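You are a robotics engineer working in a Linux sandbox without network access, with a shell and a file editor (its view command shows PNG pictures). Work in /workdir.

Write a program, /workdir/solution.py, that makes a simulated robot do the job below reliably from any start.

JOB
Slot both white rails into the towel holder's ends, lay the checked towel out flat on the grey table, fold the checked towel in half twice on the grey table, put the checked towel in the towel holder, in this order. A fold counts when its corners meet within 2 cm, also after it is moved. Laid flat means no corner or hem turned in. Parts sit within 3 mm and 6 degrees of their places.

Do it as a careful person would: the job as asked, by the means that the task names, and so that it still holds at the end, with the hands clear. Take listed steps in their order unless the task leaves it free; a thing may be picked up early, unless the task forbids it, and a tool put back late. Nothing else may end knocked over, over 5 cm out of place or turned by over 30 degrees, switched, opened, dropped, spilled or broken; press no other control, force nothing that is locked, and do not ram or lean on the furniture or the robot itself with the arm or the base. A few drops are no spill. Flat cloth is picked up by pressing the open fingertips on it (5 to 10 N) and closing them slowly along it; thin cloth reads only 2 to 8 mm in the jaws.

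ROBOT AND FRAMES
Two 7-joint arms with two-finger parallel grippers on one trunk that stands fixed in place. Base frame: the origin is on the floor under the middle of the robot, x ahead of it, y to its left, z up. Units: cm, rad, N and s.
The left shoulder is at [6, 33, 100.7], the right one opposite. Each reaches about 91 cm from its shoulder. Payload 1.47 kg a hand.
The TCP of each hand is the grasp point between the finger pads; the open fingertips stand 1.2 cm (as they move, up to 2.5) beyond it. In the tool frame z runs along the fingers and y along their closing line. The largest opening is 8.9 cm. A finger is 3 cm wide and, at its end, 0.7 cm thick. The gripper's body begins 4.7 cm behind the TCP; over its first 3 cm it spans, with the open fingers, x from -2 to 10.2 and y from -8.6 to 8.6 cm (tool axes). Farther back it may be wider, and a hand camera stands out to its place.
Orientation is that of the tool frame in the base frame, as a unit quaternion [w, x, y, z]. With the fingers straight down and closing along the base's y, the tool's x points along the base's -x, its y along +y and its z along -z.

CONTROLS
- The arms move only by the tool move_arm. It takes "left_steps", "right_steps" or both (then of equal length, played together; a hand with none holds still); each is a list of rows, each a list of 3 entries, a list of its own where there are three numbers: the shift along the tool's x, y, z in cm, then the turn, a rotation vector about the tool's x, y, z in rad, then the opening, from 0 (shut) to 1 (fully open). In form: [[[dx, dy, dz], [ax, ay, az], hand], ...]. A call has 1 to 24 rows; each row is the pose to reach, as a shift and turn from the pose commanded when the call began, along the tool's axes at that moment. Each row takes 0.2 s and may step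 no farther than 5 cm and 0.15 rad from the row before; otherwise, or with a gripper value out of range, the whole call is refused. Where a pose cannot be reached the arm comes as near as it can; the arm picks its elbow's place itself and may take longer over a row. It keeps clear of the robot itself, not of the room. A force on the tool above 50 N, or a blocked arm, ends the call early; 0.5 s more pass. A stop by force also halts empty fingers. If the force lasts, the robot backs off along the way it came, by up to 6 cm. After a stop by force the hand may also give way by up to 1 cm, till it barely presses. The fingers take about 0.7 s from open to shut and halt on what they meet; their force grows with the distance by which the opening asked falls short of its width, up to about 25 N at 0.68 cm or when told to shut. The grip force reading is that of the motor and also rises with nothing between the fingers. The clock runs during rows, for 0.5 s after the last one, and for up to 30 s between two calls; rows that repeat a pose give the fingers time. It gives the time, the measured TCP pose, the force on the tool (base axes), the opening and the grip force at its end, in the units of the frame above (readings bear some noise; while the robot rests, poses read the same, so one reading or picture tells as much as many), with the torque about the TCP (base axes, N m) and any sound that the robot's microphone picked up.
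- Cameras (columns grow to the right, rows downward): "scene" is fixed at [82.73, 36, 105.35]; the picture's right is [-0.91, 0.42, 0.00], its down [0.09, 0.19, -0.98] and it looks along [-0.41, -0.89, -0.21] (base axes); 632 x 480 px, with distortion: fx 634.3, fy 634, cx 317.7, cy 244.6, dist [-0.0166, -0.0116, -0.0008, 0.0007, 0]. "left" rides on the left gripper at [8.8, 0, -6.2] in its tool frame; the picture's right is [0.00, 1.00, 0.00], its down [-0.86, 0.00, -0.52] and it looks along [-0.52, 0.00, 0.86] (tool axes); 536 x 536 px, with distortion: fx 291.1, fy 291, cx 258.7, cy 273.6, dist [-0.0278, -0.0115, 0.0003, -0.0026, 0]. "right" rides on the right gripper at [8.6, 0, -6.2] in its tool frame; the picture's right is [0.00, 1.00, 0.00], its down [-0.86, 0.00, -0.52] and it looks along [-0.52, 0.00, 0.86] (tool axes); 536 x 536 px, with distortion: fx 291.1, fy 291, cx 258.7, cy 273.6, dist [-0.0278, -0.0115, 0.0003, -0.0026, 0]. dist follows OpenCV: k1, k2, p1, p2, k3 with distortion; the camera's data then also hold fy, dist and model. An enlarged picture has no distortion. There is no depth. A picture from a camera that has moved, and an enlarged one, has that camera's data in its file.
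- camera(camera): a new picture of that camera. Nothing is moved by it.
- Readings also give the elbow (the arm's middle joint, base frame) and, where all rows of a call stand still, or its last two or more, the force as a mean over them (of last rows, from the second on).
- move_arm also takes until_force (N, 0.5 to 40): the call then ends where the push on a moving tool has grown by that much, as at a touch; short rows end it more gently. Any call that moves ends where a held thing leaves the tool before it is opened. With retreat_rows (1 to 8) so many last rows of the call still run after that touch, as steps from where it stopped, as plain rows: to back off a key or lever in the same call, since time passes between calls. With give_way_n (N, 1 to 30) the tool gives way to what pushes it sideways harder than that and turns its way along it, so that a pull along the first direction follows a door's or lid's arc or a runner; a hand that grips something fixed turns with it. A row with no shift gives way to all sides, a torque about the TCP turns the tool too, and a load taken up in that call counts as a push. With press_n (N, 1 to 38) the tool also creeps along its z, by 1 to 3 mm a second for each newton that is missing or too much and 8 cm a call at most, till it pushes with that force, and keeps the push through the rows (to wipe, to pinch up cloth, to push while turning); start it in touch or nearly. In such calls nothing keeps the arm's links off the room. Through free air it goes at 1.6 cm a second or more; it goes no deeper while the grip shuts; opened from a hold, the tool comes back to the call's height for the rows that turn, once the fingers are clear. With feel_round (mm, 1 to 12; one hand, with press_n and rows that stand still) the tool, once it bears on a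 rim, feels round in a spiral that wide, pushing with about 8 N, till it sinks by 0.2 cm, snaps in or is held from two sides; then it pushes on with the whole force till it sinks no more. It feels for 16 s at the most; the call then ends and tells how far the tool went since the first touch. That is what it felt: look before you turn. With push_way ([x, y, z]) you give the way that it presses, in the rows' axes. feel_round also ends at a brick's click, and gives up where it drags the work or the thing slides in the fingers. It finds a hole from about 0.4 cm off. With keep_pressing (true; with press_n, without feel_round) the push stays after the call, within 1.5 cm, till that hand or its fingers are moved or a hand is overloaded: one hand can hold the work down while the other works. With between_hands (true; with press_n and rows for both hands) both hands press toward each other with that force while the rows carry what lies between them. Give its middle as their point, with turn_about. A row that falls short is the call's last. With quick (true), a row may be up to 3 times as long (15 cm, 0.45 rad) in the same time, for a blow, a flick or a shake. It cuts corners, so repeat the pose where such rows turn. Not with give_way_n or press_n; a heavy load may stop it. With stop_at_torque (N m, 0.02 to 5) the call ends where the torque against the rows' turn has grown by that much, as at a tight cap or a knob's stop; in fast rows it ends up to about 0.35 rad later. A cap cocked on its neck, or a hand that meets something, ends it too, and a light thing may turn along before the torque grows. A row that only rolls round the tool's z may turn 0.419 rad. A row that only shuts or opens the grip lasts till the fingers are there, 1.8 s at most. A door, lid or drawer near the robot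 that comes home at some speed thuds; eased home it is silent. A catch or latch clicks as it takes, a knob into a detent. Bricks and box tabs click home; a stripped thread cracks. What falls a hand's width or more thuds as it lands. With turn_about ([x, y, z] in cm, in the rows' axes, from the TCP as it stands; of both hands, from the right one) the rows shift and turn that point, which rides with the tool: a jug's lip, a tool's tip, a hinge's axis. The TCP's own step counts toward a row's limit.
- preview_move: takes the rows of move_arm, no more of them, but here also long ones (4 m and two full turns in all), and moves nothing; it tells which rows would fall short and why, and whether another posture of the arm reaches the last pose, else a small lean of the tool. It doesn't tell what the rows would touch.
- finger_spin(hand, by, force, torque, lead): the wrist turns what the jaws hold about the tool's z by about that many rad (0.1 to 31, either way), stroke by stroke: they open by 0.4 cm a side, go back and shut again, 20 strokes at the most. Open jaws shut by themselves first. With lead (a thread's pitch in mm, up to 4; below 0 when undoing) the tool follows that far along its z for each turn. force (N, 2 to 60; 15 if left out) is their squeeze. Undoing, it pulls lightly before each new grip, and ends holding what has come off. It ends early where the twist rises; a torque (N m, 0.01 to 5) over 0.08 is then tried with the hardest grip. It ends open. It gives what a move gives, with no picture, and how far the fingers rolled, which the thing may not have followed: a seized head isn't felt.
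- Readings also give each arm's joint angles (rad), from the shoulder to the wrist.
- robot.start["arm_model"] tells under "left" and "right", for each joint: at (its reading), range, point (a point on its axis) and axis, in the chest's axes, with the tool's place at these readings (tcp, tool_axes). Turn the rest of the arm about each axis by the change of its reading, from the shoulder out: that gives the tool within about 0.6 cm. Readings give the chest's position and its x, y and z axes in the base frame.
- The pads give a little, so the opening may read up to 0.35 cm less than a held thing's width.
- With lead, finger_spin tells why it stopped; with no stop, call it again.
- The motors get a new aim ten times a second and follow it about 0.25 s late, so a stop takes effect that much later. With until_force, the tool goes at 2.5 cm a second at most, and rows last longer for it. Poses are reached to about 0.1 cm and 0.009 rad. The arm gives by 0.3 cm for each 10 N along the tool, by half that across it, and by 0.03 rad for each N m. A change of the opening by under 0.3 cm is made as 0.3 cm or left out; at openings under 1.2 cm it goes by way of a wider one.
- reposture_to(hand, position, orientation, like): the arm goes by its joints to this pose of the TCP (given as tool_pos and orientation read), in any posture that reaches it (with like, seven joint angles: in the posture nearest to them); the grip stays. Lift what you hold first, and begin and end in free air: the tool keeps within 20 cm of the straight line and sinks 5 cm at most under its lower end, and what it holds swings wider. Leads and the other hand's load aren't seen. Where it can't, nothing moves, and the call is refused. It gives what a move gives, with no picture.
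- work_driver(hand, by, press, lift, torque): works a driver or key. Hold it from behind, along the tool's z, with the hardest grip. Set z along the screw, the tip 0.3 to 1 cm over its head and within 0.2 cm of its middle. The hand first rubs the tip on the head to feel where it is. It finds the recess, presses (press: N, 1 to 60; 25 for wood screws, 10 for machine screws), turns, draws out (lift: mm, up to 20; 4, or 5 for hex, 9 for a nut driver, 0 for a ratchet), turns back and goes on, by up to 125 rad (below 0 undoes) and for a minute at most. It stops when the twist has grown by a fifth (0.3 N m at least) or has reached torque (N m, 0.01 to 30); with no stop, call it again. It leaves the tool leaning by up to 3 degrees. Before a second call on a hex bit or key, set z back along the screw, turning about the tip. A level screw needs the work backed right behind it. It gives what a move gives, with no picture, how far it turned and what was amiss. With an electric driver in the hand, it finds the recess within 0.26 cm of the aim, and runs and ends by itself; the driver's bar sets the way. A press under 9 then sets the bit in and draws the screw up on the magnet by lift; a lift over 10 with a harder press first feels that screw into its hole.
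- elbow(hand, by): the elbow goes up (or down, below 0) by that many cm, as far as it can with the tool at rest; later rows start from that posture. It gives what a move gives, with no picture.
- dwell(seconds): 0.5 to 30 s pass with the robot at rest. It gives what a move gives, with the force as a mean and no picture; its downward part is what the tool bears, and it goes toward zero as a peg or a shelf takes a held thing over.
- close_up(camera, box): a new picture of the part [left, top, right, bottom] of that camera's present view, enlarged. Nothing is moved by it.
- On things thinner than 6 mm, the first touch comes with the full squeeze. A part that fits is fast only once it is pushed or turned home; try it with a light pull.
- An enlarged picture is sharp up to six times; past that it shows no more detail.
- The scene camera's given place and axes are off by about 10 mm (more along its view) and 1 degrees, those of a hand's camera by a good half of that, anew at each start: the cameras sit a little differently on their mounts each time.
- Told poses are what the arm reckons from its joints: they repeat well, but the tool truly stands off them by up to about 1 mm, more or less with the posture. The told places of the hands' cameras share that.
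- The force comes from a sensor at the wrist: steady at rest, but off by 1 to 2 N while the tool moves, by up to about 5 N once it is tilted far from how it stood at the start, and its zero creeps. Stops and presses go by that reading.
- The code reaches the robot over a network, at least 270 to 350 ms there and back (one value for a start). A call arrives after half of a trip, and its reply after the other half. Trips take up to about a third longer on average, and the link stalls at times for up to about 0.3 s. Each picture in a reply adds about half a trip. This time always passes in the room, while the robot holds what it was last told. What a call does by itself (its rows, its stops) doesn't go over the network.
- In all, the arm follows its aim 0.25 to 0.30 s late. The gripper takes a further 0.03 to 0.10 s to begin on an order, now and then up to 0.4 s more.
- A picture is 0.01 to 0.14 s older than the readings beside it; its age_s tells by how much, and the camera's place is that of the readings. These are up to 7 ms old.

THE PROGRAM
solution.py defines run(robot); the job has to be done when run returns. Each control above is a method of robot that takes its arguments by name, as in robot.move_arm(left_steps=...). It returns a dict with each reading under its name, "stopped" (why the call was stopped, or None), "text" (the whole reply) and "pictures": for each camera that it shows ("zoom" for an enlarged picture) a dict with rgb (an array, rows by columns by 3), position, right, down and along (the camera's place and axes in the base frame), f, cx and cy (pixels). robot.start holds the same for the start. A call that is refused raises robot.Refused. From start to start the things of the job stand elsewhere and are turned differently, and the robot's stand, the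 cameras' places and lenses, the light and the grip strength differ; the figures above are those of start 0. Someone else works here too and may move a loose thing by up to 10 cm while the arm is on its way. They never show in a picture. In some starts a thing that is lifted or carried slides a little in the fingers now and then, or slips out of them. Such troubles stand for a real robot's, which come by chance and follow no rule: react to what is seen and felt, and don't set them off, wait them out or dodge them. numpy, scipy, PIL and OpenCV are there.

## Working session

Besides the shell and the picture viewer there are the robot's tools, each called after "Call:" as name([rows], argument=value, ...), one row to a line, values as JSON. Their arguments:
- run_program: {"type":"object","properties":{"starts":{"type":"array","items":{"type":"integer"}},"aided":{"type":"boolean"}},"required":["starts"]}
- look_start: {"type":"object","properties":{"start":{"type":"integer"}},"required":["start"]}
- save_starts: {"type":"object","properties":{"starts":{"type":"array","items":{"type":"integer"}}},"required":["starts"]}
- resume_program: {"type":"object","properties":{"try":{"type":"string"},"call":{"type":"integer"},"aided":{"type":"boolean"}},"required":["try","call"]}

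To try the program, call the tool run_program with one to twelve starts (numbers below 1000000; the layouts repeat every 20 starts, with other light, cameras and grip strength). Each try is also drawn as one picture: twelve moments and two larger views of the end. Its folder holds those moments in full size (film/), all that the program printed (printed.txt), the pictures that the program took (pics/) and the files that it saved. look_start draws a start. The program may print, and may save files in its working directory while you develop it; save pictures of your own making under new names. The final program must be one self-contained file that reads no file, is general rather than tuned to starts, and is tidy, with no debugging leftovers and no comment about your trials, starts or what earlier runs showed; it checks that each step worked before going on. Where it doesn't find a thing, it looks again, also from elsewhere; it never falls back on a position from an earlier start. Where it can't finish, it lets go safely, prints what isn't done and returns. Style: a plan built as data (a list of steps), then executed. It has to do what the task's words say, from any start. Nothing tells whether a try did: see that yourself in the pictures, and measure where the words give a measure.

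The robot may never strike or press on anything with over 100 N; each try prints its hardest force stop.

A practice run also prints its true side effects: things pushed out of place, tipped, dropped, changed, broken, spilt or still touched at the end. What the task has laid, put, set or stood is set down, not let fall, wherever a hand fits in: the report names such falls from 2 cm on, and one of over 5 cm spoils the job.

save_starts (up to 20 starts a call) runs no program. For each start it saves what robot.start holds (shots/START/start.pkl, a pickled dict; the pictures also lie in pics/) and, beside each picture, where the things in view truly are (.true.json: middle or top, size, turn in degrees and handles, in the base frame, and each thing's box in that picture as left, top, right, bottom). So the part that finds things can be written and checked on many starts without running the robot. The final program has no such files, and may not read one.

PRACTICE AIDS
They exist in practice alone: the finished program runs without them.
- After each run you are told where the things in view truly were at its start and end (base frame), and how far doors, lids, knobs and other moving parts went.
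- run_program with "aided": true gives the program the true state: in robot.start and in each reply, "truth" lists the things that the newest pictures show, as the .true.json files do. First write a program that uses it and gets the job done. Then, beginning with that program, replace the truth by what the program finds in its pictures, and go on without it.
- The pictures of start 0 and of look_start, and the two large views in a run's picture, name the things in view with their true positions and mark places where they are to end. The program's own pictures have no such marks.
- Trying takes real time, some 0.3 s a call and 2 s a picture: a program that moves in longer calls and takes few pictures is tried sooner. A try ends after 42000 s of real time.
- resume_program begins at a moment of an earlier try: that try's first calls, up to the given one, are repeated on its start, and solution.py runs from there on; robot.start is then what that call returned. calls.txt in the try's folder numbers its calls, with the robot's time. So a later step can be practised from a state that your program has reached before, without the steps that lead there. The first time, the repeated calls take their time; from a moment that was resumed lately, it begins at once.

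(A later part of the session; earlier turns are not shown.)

```bash
cd /workdir; wc -l src/*
```

```text
   76 src/00_head.py
  212 src/10_arms.py
  141 src/20_view.py
  287 src/30_holder.py
  285 src/40_rails.py
  215 src/50_cloth.py
  337 src/60_towel.py
  180 src/70_folds.py
   85 src/90_plan.py
 1818 total
```

```bash
cd /workdir; cat src/00_head.py src/10_arms.py
```

```text
"""Slot two rails into a towel holder, spread a towel, fold it twice and lay it in the holder.

Lengths are in cm, angles in rad, forces in N; places are in the robot's base frame.
"""
import collections
import contextlib
import itertools
import math
from dataclasses import dataclass, replace
from functools import partial
from typing import Callable

import cv2
import numpy as np
from scipy import ndimage, optimize
from scipy.spatial.transform import Rotation

PI = math.pi
HANDS = ("left", "right")
TABLE_Z = 74.0


class Trouble(Exception):
    """A step did not go as planned."""


class Slipped(Trouble):
    """A hand has lost what it held."""


class Missed(Trouble):
    """The jaws have shut without what they were to take."""


class OutOfReach(Trouble):
    """An arm has stopped short of its pose."""


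def unit(v):
    v = np.asarray(v, float)
    return v / np.linalg.norm(v)


def heading(angle):
    return np.array([math.cos(angle), math.sin(angle)])


def angle_of(v):
    return math.atan2(v[1], v[0])


def left_of(v):
    return np.array([-v[1], v[0]])


def at_height(xy, z):
    xy = np.asarray(xy, float)[..., :2]
    return np.concatenate([xy, np.full(xy.shape[:-1] + (1,), float(z))], axis=-1)


def nearest_turn(angle, near, period=PI):
    """The angle, give or take whole periods, that lies closest to near."""
    return angle + period * round((near - angle) / period)


def excess(value, least, most):
    """How far a value lies outside a range."""
    return abs(value - np.clip(value, least, most))


def rectangle(centre, angle, length, width):
    along = heading(angle)
    signs = np.array([[1, 1], [-1, 1], [-1, -1], [1, -1]]) / 2
    return np.asarray(centre)[:2] + signs[:, :1] * length * along + signs[:, 1:] * width * left_of(along)


# ---------------------------------------------------------------- arms

SHOULDER = {"left": np.array([6.0, 33.0, 100.7]), "right": np.array([6.0, -33.0, 100.7])}
WRIST_BACK, WRIST_ASIDE, WRIST_RANGE = 24.68, 7.6, 63.8
FULL_GAP, FINGER_WIDTH = 8.89, 3.0
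ROWS_PER_CALL = 24
ROW_TURN = 0.135


def orientation(yaw, lean=(0.0, 0.0)):
    """Tool axes with the fingers down, turned by yaw and then leant toward the given (x, y).

    At yaw 0 the jaws close along y and the camera is on the robot's side.
    """
    tip = Rotation.from_rotvec([lean[1], -lean[0], 0.0])
    return (tip * Rotation.from_euler("z", yaw)).as_matrix() @ np.diag([-1.0, 1.0, -1.0])


def outward(hand, pos):
    return unit(np.asarray(pos)[:2] - SHOULDER[hand][:2])


def easy_yaw(hand, pos):
    """The yaw in the middle of the wrist's range."""
    return angle_of(outward(hand, pos)) + PI


def closing_yaw(hand, pos, line):
    """The easier of the two yaws that close the jaws along this line."""
    return nearest_turn(angle_of(line) - PI / 2, easy_yaw(hand, pos))


def stretch(hand, pos, axes):
    """How far the wrist is from the shoulder in this pose."""
    span = np.asarray(pos) - WRIST_BACK * axes[:, 2] - SHOULDER[hand]
    along = span @ axes[:, 2]
    return math.hypot(along, math.sqrt(max(span @ span - along**2, 0.0)) - WRIST_ASIDE)


def lean_to_reach(hand, pos, lean=(0.0, 0.0), way=None, limit=WRIST_RANGE):
    """The given lean, with as little added along way (default: outward) as brings pos into reach."""
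    out = outward(hand, pos)
    way = out if way is None else unit(way) * math.copysign(1.0, np.dot(way, out))
    lean = np.asarray(lean, float)
    amounts = np.arange(0.0, 1.8, 0.01)
    spans = []
    for amount in amounts:
        spans.append(stretch(hand, pos, orientation(0.0, lean + amount * way)))
        if spans[-1] <= limit:
            break
    return lean + amounts[int(np.argmin(spans))] * way


def tip_length(gap):
    """How far the fingertips stand beyond the TCP at this opening."""
    return 2.5 - 0.0155 * gap**2


@dataclass
class Aim:
    """Where a hand is to go. A yaw or gap of None stays as it is."""
    pos: np.ndarray
    yaw: float = None
    gap: float = None
    lean: tuple = (0.0, 0.0)

    @classmethod
    def of(cls, pos, axes):
        fingers = axes[:, 2]
        sideways = np.linalg.norm(fingers[:2])
        lean = fingers[:2] * math.atan2(sideways, -fingers[2]) / max(sideways, 1e-9)
        turn = orientation(0.0, lean).T @ axes
        return cls(pos, -math.atan2(turn[1, 0], turn[0, 0]), None, lean)


def fingertips_at(hand, point, yaw, gap=None, lean=(0.0, 0.0)):
    """The pose that has the fingertips over this point, with their lowest edge at its height.

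    Near the table the hand leans for reach across its closing line, so that both fingers stay level.
    """
    pos, length = np.asarray(point, float) + [0, 0, 2.5], tip_length(gap or 0.0)
    low = point[2] < TABLE_Z + 10 and abs(heading(yaw) @ outward(hand, pos)) > 0.5
    for _ in range(3):
        full_lean = lean_to_reach(hand, pos, lean, heading(yaw) if low else None)
        axes = orientation(yaw, full_lean)
        pos = point - length * axes[:, 2] + [0, 0, FINGER_WIDTH / 2 * abs(axes[2, 0])]
    return Aim(pos, yaw, gap, full_lean)


PARKED = {"left": Aim(np.array([28.0, 38.0, 108.0]), PI, FULL_GAP),
          "right": Aim(np.array([30.0, -55.0, 108.0]), PI, FULL_GAP)}


class Arms:
    """Moves the hands along straight legs and keeps their latest readings."""

    def __init__(self, robot):
        self.robot = robot
        self.readings = dict(robot.start)
        self.gap = {hand: self.width(hand) for hand in HANDS}
        self.holding = set()

    def call(self, control, **arguments):
        try:
            reply = getattr(self.robot, control)(**arguments)
        except self.robot.Refused as refusal:
            raise Trouble(f"{control} was refused: {refusal}") from refusal
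        if control != "preview_move":
            self.readings.update(reply)
        return reply

    def pos(self, hand):
        return np.array(self.readings[hand + "_tool_pos"], float)

    def axes(self, hand):
        w, x, y, z = self.readings[hand + "_orientation"]
        return Rotation.from_quat([x, y, z, w]).as_matrix()

    def width(self, hand):
        return self.readings[hand + "_gripper_width"]

    def force(self, hand):
        return np.array(self.readings[hand + "_wrist_force"], float)

    def here(self, hand):
        """The present pose as an Aim."""
        aim = Aim.of(self.pos(hand), self.axes(hand))
        roll = self.readings[hand + "_joint angles"][6] * (1 if hand == "left" else -1)
        return replace(aim, yaw=nearest_turn(aim.yaw, easy_yaw(hand, aim.pos) + roll, 2 * PI), gap=self.gap[hand])

    def _frames(self, legs, step):
        """Poses, one for each row, that lead through the legs; a leg maps hands to Aims."""
        last = {hand: self.here(hand) for leg in legs for hand in leg}
        frames = []
        for leg in legs:
            goal = dict(last)
            for hand, aim in leg.items():
                pos = np.asarray(aim.pos, float)
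                yaw = last[hand].yaw if aim.yaw is None else aim.yaw
                goal[hand] = Aim(pos, nearest_turn(yaw, easy_yaw(hand, pos), 2 * PI),
                                 last[hand].gap if aim.gap is None else aim.gap, lean_to_reach(hand, pos, aim.lean))
            count = max(max(np.linalg.norm(goal[hand].pos - last[hand].pos) / step,
                            math.hypot(goal[hand].yaw - last[hand].yaw,
                                       np.linalg.norm(goal[hand].lean - last[hand].lean)) / ROW_TURN, 1)
                        for hand in goal)
            while True:
                part = [{hand: self._between(hand, last[hand], goal[hand], share) for hand in goal}
                        for share in np.linspace(0, 1, math.ceil(count) + 1)]
                turns = [Rotation.from_matrix(a[hand][1].T @ b[hand][1]).magnitude()
                         for a, b in zip(part, part[1:]) for hand in goal]
                if max(turns) <= ROW_TURN or count > 150:
                    break
                count *= 1.15
            frames += part[1:]
            last = goal
        return frames

    @staticmethod
    def _between(hand, start, end, share):
        pos = start.pos + share * (end.pos - start.pos)
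        lean = lean_to_reach(hand, pos, start.lean + share * (end.lean - start.lean), limit=WRIST_RANGE + 0.7)
        return pos, orientation(start.yaw + share * (end.yaw - start.yaw), lean), end.gap

    def _rows(self, frames):
        rows = {}
        for hand in frames[0]:
            pos, axes = self.pos(hand), self.axes(hand)
            rows[hand + "_steps"] = [
                [(axes.T @ (p - pos)).tolist(), Rotation.from_matrix(axes.T @ r).as_rotvec().tolist(),
                 float(np.clip(gap / FULL_GAP, 0, 1))] for p, r, gap in (frame[hand] for frame in frames)]
        return rows

    def play(self, frames, **options):
        """Runs the frames. True if they all ran, False if a touch that was asked for ended them."""
        while frames:
            part, frames = frames[:ROWS_PER_CALL], frames[ROWS_PER_CALL:]
            reply = self.call("move_arm", **self._rows(part), **options)
            self.gap.update({hand: frame[2] for hand, frame in part[-1].items()})
            stopped = reply["stopped"]
            if stopped and "left the tool" in stopped:
                if any(f"{hand} hand" in stopped for hand in self.holding):
                    raise Slipped(stopped)
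                away = [sum(np.linalg.norm(f[hand][0] - self.pos(hand)) +
                            10 * np.linalg.norm(f[hand][1] - self.axes(hand)) for hand in f) for f in part]
                frames = part[int(np.argmin(away)):] + frames
            elif stopped and "until_force" in options and "limit" not in stopped:
                return False
            elif stopped:
                raise Trouble(stopped)
            elif "out of reach" in reply["text"]:
                if any(np.linalg.norm(f[0] - self.pos(hand)) > 1.0 for hand, f in part[-1].items()):
                    raise OutOfReach(next(line for line in reply["text"].splitlines() if "out of reach" in line))
        return True

    def go(self, *legs, step=4.5, rest=0, **options):
        """Moves through the legs, at most step a row, then rests for so many rows."""
        frames = self._frames(legs, step)
        return self.play(frames + frames[-1:] * rest, **options)

    def can_go(self, *legs):
        frames = self._frames(legs, 4.5)
        keep = np.unique(np.linspace(0, len(frames) - 1, ROWS_PER_CALL).round().astype(int))
        return "every row is in reach" in self.call("preview_move", **self._rows([frames[i] for i in keep]))

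    def shifted(self, hand, shift, gap=None):
        here = self.here(hand)
        return replace(here, pos=here.pos + shift, gap=gap)

    def fingertips(self, hand):
        return self.pos(hand) + tip_length(self.width(hand)) * self.axes(hand)[:, 2]
```

```bash
cd /workdir; cat src/20_view.py src/50_cloth.py
```

```text
# ---------------------------------------------------------------- pictures

LENS = np.array([8.6, 0.0, -6.4])
CLEAR_TILT = 0.27
CLEAR_WAY = np.array([-math.sin(CLEAR_TILT), 0.0, math.cos(CLEAR_TILT)])


def tone(colours):
    red, green, blue = np.moveaxis(np.log(colours + 4.0), -1, 0)
    return np.stack([red - green, green - blue, green], axis=-1)


class View:
    """A picture of a hand camera. mount (a turn and a shift in the camera's axes) corrects its stated place."""

    def __init__(self, picture, mount, hand_open=True):
        self.hand_open = hand_open
        self.rgb = np.asarray(picture["rgb"])
        self.mount = mount
        self.stated_place = np.array(picture["position"], float)
        self.stated_axes = np.array([picture["right"], picture["down"], picture["along"]], float).T
        self.focal = np.array([picture["f"], picture.get("fy", picture["f"])], float)
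        self.middle = np.array([picture["cx"], picture["cy"]], float)
        self.dist = np.array(picture.get("dist", np.zeros(5)), float)
        tones = tone(self.rgb[:int(self.middle[1]):4, ::4].astype(np.float32)).reshape(-1, 3)
        pale = tones[(tones[:, 0] < 0.13) & (abs(tones[:, 1] - 0.1) < 0.17) & (tones[:, 2] > 4.4)]
        self.table_tone = np.median(pale if len(pale) else tones, axis=0)

    def pose(self, mount=None):
        mount = self.mount if mount is None else mount
        return (self.stated_place + self.stated_axes @ mount[3:],
                self.stated_axes @ Rotation.from_rotvec(mount[:3]).as_matrix())

    def project(self, points, mount=None):
        place, axes = self.pose(mount)
        local = (points - place) @ axes
        x, y = np.moveaxis(np.clip(local[..., :2] / np.maximum(local[..., 2:], 1e-3), -1.3, 1.3), -1, 0)
        k1, k2, p1, p2, k3 = self.dist
        r2 = x * x + y * y
        scale = 1 + r2 * (k1 + r2 * (k2 + r2 * k3))
        bent = np.stack([x * scale + 2 * p1 * x * y + p2 * (r2 + 2 * x * x),
                         y * scale + p1 * (r2 + 2 * y * y) + 2 * p2 * x * y], axis=-1)
        return bent * self.focal + self.middle

    def clear(self, pixels):
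        """Which pixels lie inside the picture and beside the hand."""
        height, width = self.rgb.shape[:2]
        x, y = np.moveaxis((pixels - self.middle) / self.focal, -1, 0)
        inside = (pixels > 2).all(-1) & (pixels[..., 0] < width - 3) & (pixels[..., 1] < height - 3)
        beside = abs(x) < 0.27 if self.hand_open else (abs(x) < 0.14) | (abs(x) > 0.42)
        return inside & ((y < 0.13) | (beside & (y < 0.62)))

    def colours(self, pixels):
        pixels = pixels.astype(np.float32)
        return cv2.remap(self.rgb.astype(np.float32), pixels[..., 0], pixels[..., 1], cv2.INTER_LINEAR,
                         borderMode=cv2.BORDER_REPLICATE)

    def tones(self, points):
        """Redness, yellowness and lightness against the table at a grid of points, and which are in view."""
        pixels = self.project(points)
        return tone(self.colours(pixels)) - self.table_tone, self.clear(pixels)


class Eye:
    """The right hand's camera."""

    def __init__(self, arms):
        self.arms = arms
        self.mount = np.zeros(6)

    def snap(self):
        picture = self.arms.call("camera", camera="right")["pictures"]["right"]
        return View(picture, self.mount, self.arms.width("right") > 8)

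    @staticmethod
    def aim_at(target, distance, yaw):
        """A pose that has the target amid the clear part of the picture, as steeply as the arm can."""
        for slant in np.arange(0.0, 1.0, 0.05):
            lean = -CLEAR_TILT * heading(yaw) + slant * outward("right", target)
            axes = orientation(yaw, lean)
            pos = np.asarray(target) - axes @ (distance * CLEAR_WAY + LENS)
            if stretch("right", pos, axes) <= WRIST_RANGE:
                break
        return Aim(pos, yaw, FULL_GAP, lean)

    def look(self, target, distance, yaw=PI / 2):
        """A picture of the target, from as near to the chosen pose as the arm comes."""
        with contextlib.suppress(OutOfReach):
            self.arms.go({"right": self.aim_at(at_height(target, TABLE_Z), distance, yaw)}, rest=1)
        return self.snap()


class Chart:
    """A square grid over the table, for pictures redrawn as if from straight above. Rows run along x."""

    def __init__(self, centre, half, cell):
        self.cell = cell
        self.origin = np.asarray(centre, float)[:2] - half
        self.size = int(2 * half / cell) + 1
        self.points = self.origin + cell * np.moveaxis(np.indices((self.size, self.size)), 0, -1)

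    def draw(self, view, z=TABLE_Z):
        return view.tones(at_height(self.points, z))

    def place(self, pixels):
        """Table coordinates of OpenCV points."""
        return self.origin + self.cell * np.asarray(pixels, float)[..., ::-1]

    def pixel(self, points):
        return ((np.asarray(points, float)[..., :2] - self.origin) / self.cell)[..., ::-1]

    def disc(self, radius):
        size = 2 * max(1, round(radius / self.cell)) + 1
        return cv2.getStructuringElement(cv2.MORPH_ELLIPSE, (size, size))

    def tidy(self, mask, close, clean):
        """The mask with gaps up to one radius closed and specks up to the other removed."""
        mask = cv2.morphologyEx(mask.astype(np.uint8), cv2.MORPH_CLOSE, self.disc(close))
        return cv2.morphologyEx(mask, cv2.MORPH_OPEN, self.disc(clean)) > 0

    def grown(self, mask, radius):
        return cv2.dilate(mask.astype(np.uint8), self.disc(radius)) > 0

    def patches(self, mask, least_area):
        """The connected parts of a mask, largest first."""
        labels, count = ndimage.label(mask)
        areas = np.bincount(labels.ravel(), minlength=count + 1)[1:] * self.cell**2
        return [labels == k + 1 for k in np.argsort(-areas) if areas[k] >= least_area]

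    def box_round(self, mask):
        """Centre, direction of the long side, length and width of the least rectangle round a mask."""
        corners = cv2.boxPoints(cv2.minAreaRect(self.points[mask].astype(np.float32))).astype(float)
        short, long = sorted([corners[1] - corners[0], corners[2] - corners[1]], key=np.linalg.norm)
        return corners.mean(0), angle_of(long), np.linalg.norm(long), np.linalg.norm(short)

    def fill(self, polygon):
        mask = np.zeros((self.size, self.size), np.uint8)
        cv2.fillPoly(mask, [np.int32(np.round(self.pixel(polygon) * 16))], 1, shift=4)
        return mask > 0


# ---------------------------------------------------------------- seeing the towel and the free table

TOWEL_LENGTH, TOWEL_WIDTH = 46.5, 33.2
CLOTH_Z = TABLE_Z + 0.2
OUTLINE_STEP = 0.15
TRUE_CORNER = 1.5


def is_yellow(tones):
    return (tones[..., 1] > 0.38) & (tones[..., 1] > 1.9 * tones[..., 0])


def fit_line(points):
    """A point on the line through the points, its direction from the first to the last, and their scatter."""
    middle = points.mean(0)
    _, spread, ways = np.linalg.svd(points - middle, full_matrices=False)
    return middle, ways[0] * math.copysign(1.0, ways[0] @ (points[-1] - points[0])), spread[1] / math.sqrt(len(points))


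def crossing(one, other):
    """Where two lines, each a point and a direction, meet."""
    return one[0] + one[1] * ((other[0] - one[0]) @ left_of(other[1])) / (one[1] @ left_of(other[1]) + 1e-9)


@dataclass
class Corner:
    """A pointed place of the towel's outline; its edges lead anticlockwise and clockwise from the tip.

    The lower the flaw, the more it looks like a true corner that lies flat.
    """
    tip: np.ndarray
    edges: np.ndarray
    flaw: float

    @property
    def inward(self):
        return unit(self.edges.sum(0))


class Cloth:
    """The towel as one picture shows it, taken to lie at height z."""

    def __init__(self, view, near, z=CLOTH_Z):
        self.chart = chart = Chart(near, 42, 0.14)
        self.tones, seen = chart.draw(view, z)
        self.yellow = is_yellow(self.tones) & seen
        warmth = ndimage.gaussian_filter(self.tones[..., 0] + self.tones[..., 1], 0.7)
        striped = (warmth > 0.13) & (self.tones[..., 0] < 0.18) & chart.grown(self.yellow, 1.2) & seen
        mask = (striped | self.yellow) & (warmth > cv2.dilate(warmth, chart.disc(0.3)) / 2)
        patches = chart.patches(chart.tidy(mask, 0.55, 0.15), 25)
        if not patches:
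            raise Trouble("the towel is not in sight")
        self.mask = ndimage.binary_fill_holes(patches[0])
        self.area = self.mask.sum() * chart.cell**2
        self.centre = chart.points[self.mask].mean(0)
        self.unseen = chart.grown(~seen, 0.8)
        self.whole = not (self.mask & self.unseen).any()
        self.outline = self._trace()

    def _trace(self):
        """Evenly spaced points round the towel, anticlockwise."""
        contour = max(cv2.findContours(self.mask.astype(np.uint8), cv2.RETR_EXTERNAL, cv2.CHAIN_APPROX_NONE)[0], key=len)
        points = ndimage.gaussian_filter1d(self.chart.place(contour[:, 0]), 1.2, axis=0, mode="wrap")
        if cv2.contourArea(points.astype(np.float32), oriented=True) < 0:
            points = points[::-1]
        run = np.concatenate([[0], np.cumsum(np.linalg.norm(np.diff(points, axis=0), axis=1))])
        return np.stack([np.interp(np.arange(0, run[-1], OUTLINE_STEP), run, column) for column in points.T], axis=1)

    def at(self, layer, points):
        column, row = np.moveaxis(np.clip(self.chart.pixel(points).round().astype(int), 0, self.chart.size - 1), -1, 0)
        return layer[row, column]

    def corners(self):
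        """The pointed places of the outline, the most corner-like first."""
        span = round(2.5 / OUTLINE_STEP)
        before, after = self.outline - np.roll(self.outline, span, 0), np.roll(self.outline, -span, 0) - self.outline
        turns = np.arctan2(before[:, 0] * after[:, 1] - before[:, 1] * after[:, 0], (before * after).sum(1))
        peaks = np.flatnonzero((turns > 0.7) & (turns == ndimage.maximum_filter1d(turns, 2 * span, mode="wrap")))
        return sorted((self._corner(k) for k in peaks if not self.at(self.unseen, self.outline[k])),
                      key=lambda corner: corner.flaw)

    def _corner(self, index):
        """A true corner is square and sharp, and holds one plain, evenly lit check with a stripe on each side."""
        steps = np.arange(round(0.7 / OUTLINE_STEP), round(5.5 / OUTLINE_STEP))
        lines = [fit_line(self.outline.take(index + side * steps, axis=0, mode="wrap")) for side in (1, -1)]
        edges, tip = np.array([line[1] for line in lines]), self.outline[index]
        bluntness = np.linalg.norm(crossing(*lines) - tip)
        if bluntness < 1.2:
            tip = crossing(*lines)
        grid = tip + np.moveaxis(np.meshgrid(*[np.arange(1.2, 6.7, 0.2)] * 2, indexing="ij"), 0, -1) @ edges
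        yellow, light = self.at(self.yellow, grid), self.at(self.tones[..., 2], grid)
        flaws = [abs(edges[0] @ edges[1]) / 0.4, max(line[2] for line in lines) / 0.3, bluntness / 1.5,
                 (1 - yellow[:12, :12].mean()) / 0.2, light[:12, :12].std() / 0.15,
                 yellow[12:, :12].mean(1).min(), yellow[:12, 12:].mean(0).min()]
        return Corner(tip, edges, float(np.linalg.norm(flaws)))

    def tip_toward(self, way):
        """The end of the towel that reaches farthest this way, as a corner."""
        tip = self.outline[np.argmax(self.outline @ way)]
        for corner in self.corners():
            if corner.flaw < TRUE_CORNER and np.linalg.norm(corner.tip - tip) < 2:
                return corner
        around = self.chart.points[self.mask]
        inward = angle_of(around[np.linalg.norm(around - tip, axis=1) < 6].mean(0) - tip)
        return Corner(tip, np.array([heading(inward - PI / 4), heading(inward + PI / 4)]), 2.0)

    def quadrangle(self):
        """The corners of the four-sided figure that fits the outline, anticlockwise from the start of a long side.

        Also gives how far the outline strays from that figure.
        """
        corners = rectangle(*self.chart.box_round(self.mask))
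        for _ in range(3):
            lines = []
            for start, end in zip(corners, np.roll(corners, -1, 0)):
                along = (self.outline - start) @ unit(end - start)
                aside = abs((self.outline - start) @ left_of(unit(end - start)))
                near = (along > 1.5) & (along < np.linalg.norm(end - start) - 1.5) & (aside < 4)
                if near.sum() < 10:
                    return corners, math.inf
                lines.append(fit_line(self.outline[near]))
            corners = np.array([crossing(lines[k - 1], lines[k]) for k in range(4)])
        border = np.concatenate([np.linspace(start, end, 40) for start, end in zip(corners, np.roll(corners, -1, 0))])
        gaps = np.linalg.norm(border[:, None] - self.outline, axis=2)
        return corners, max(gaps.min(1).max(), gaps.min(0).max() - 0.3)


@dataclass
class Spot:
    """A place on the table with a direction that counts as ahead."""
    centre: np.ndarray
    angle: float

    def at(self, ahead, left=0.0):
        return self.centre + ahead * heading(self.angle) + left * left_of(heading(self.angle))

    def moved(self, ahead, left=0.0):
        return Spot(self.at(ahead, left), self.angle)

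    def locate(self, point):
        """How far ahead and to the left a point lies."""
        offset = np.asarray(point)[:2] - self.centre
        return offset @ heading(self.angle), offset @ left_of(heading(self.angle))

    def border(self, behind, ahead, right, left):
        corners = [self.at(-behind, -right), self.at(ahead, -right), self.at(ahead, left), self.at(-behind, left)]
        return np.concatenate([np.linspace(corners[k - 1], corners[k], 24) for k in range(4)])


class Table:
    """Where the table top is free, as far as it has been seen."""

    def __init__(self, views, near, holder):
        self.chart = chart = Chart(near, 52, 0.5)
        seen_at_all, taken = np.zeros((2, chart.size, chart.size), bool)
        edges = []
        for view in views:
            tones, seen = chart.draw(view)
            towel = chart.grown(chart.tidy(is_yellow(tones) & seen, 1.0, 0.5), 2.0)
            taken |= seen & ~towel & (np.linalg.norm(tones[..., :2], axis=-1) > 0.17)
            seen_at_all |= seen
            edges += self._edges(tones, seen & ~towel, near)
        if not edges:
            raise Trouble("the table's edge is not in sight")
        self.edge = max(edges)
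        taken = chart.tidy(taken, 1.0, 1.0) | ~seen_at_all
        box = chart.fill(rectangle(holder.centre, holder.angle, *HOLDER_SIZE[:2]))
        brink = chart.points[..., 0] < self.edge
        tall = taken & seen_at_all & ~chart.grown(box, 6) & ~chart.grown(brink, 2)
        self._to = {"anything": self._distances(taken | box | brink), "low things": self._distances(tall | box),
                    "tall things": self._distances(tall)}

    def _edges(self, tones, seen, near):
        """The x of every long, sharp step between the robot and the given place; the last is the table's edge."""
        steps = np.linalg.norm(tones[3:] - tones[:-3], axis=-1)
        steps = ndimage.maximum_filter1d(steps, 3, axis=0)
        usable = seen[3:] & seen[:-3] & (abs(self.chart.points[3:, :, 1] - near[1]) < 22)
        return [x for x, row, use in zip(self.chart.points[:, 0, 0], steps, usable)
                if x < near[0] - 10 and use.sum() > 50 and np.percentile(row[use], 35) > 0.12]

    def _distances(self, taken):
        return self.chart.cell * (ndimage.distance_transform_edt(~taken) - ndimage.distance_transform_edt(taken))

    def room(self, points, to="anything"):
        """How far the points are from things on the table; "anything" takes in the table's edge."""
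        column, row = np.moveaxis(np.clip(self.chart.pixel(points).round().astype(int), 0, self.chart.size - 1), -1, 0)
        return self._to[to][row, column]

    def spots(self, turns, zones, spans):
        """Places for a piece of work, the best first, each well apart from the ones before.

        turns is the range of their direction, against the mean direction of the two arms. Each zone names what
        to keep clear of, by how much, and how far the work extends behind, ahead, to the right and to the left.
        Each span names a point of the robot, a point ahead and to the left of the spot, and a range of distances.
        """
        centres = self.chart.points[::2, ::2].reshape(-1, 2)
        centres = centres[self.room(centres) > 8]
        natural = np.mean([np.arctan2(*(centres - SHOULDER[hand][:2]).T[::-1]) for hand in HANDS], axis=0)
        angles, costs = np.radians(np.arange(-60, 61, 4)), []
        for angle in angles:
            spot = Spot(np.zeros(2), angle)
            cost = 60 * excess(angle - natural, *turns)**2 + 3 * (angle - natural - np.mean(turns))**2
            for to, wanted, extent in zones:
                cost += 40 * np.maximum(1 - self.room(centres[:, None] + spot.border(*extent), to).min(1) / wanted, 0)**2
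            for anchor, point, least, most in spans:
                cost += excess(np.linalg.norm(centres + spot.at(*point) - anchor[:2], axis=1), least, most)**2 / 6
            costs.append(cost)
        costs = np.array(costs)
        for _ in range(12):
            k, j = np.unravel_index(costs.argmin(), costs.shape)
            log("spot", centres[j], math.degrees(angles[k]), float(costs[k, j]), [float(self.room(Spot(centres[j], angles[k]).border(*extent), to).min()) for to, _, extent in zones], np.array([np.linalg.norm(Spot(centres[j], angles[k]).at(*point) - anchor[:2]) for anchor, point, _, _ in spans]).round())
            yield Spot(centres[j], angles[k])
            costs[np.hypot(30 * (angles[:, None] - angles[k]), np.linalg.norm(centres - centres[j], axis=1)) < 4] = np.inf
```

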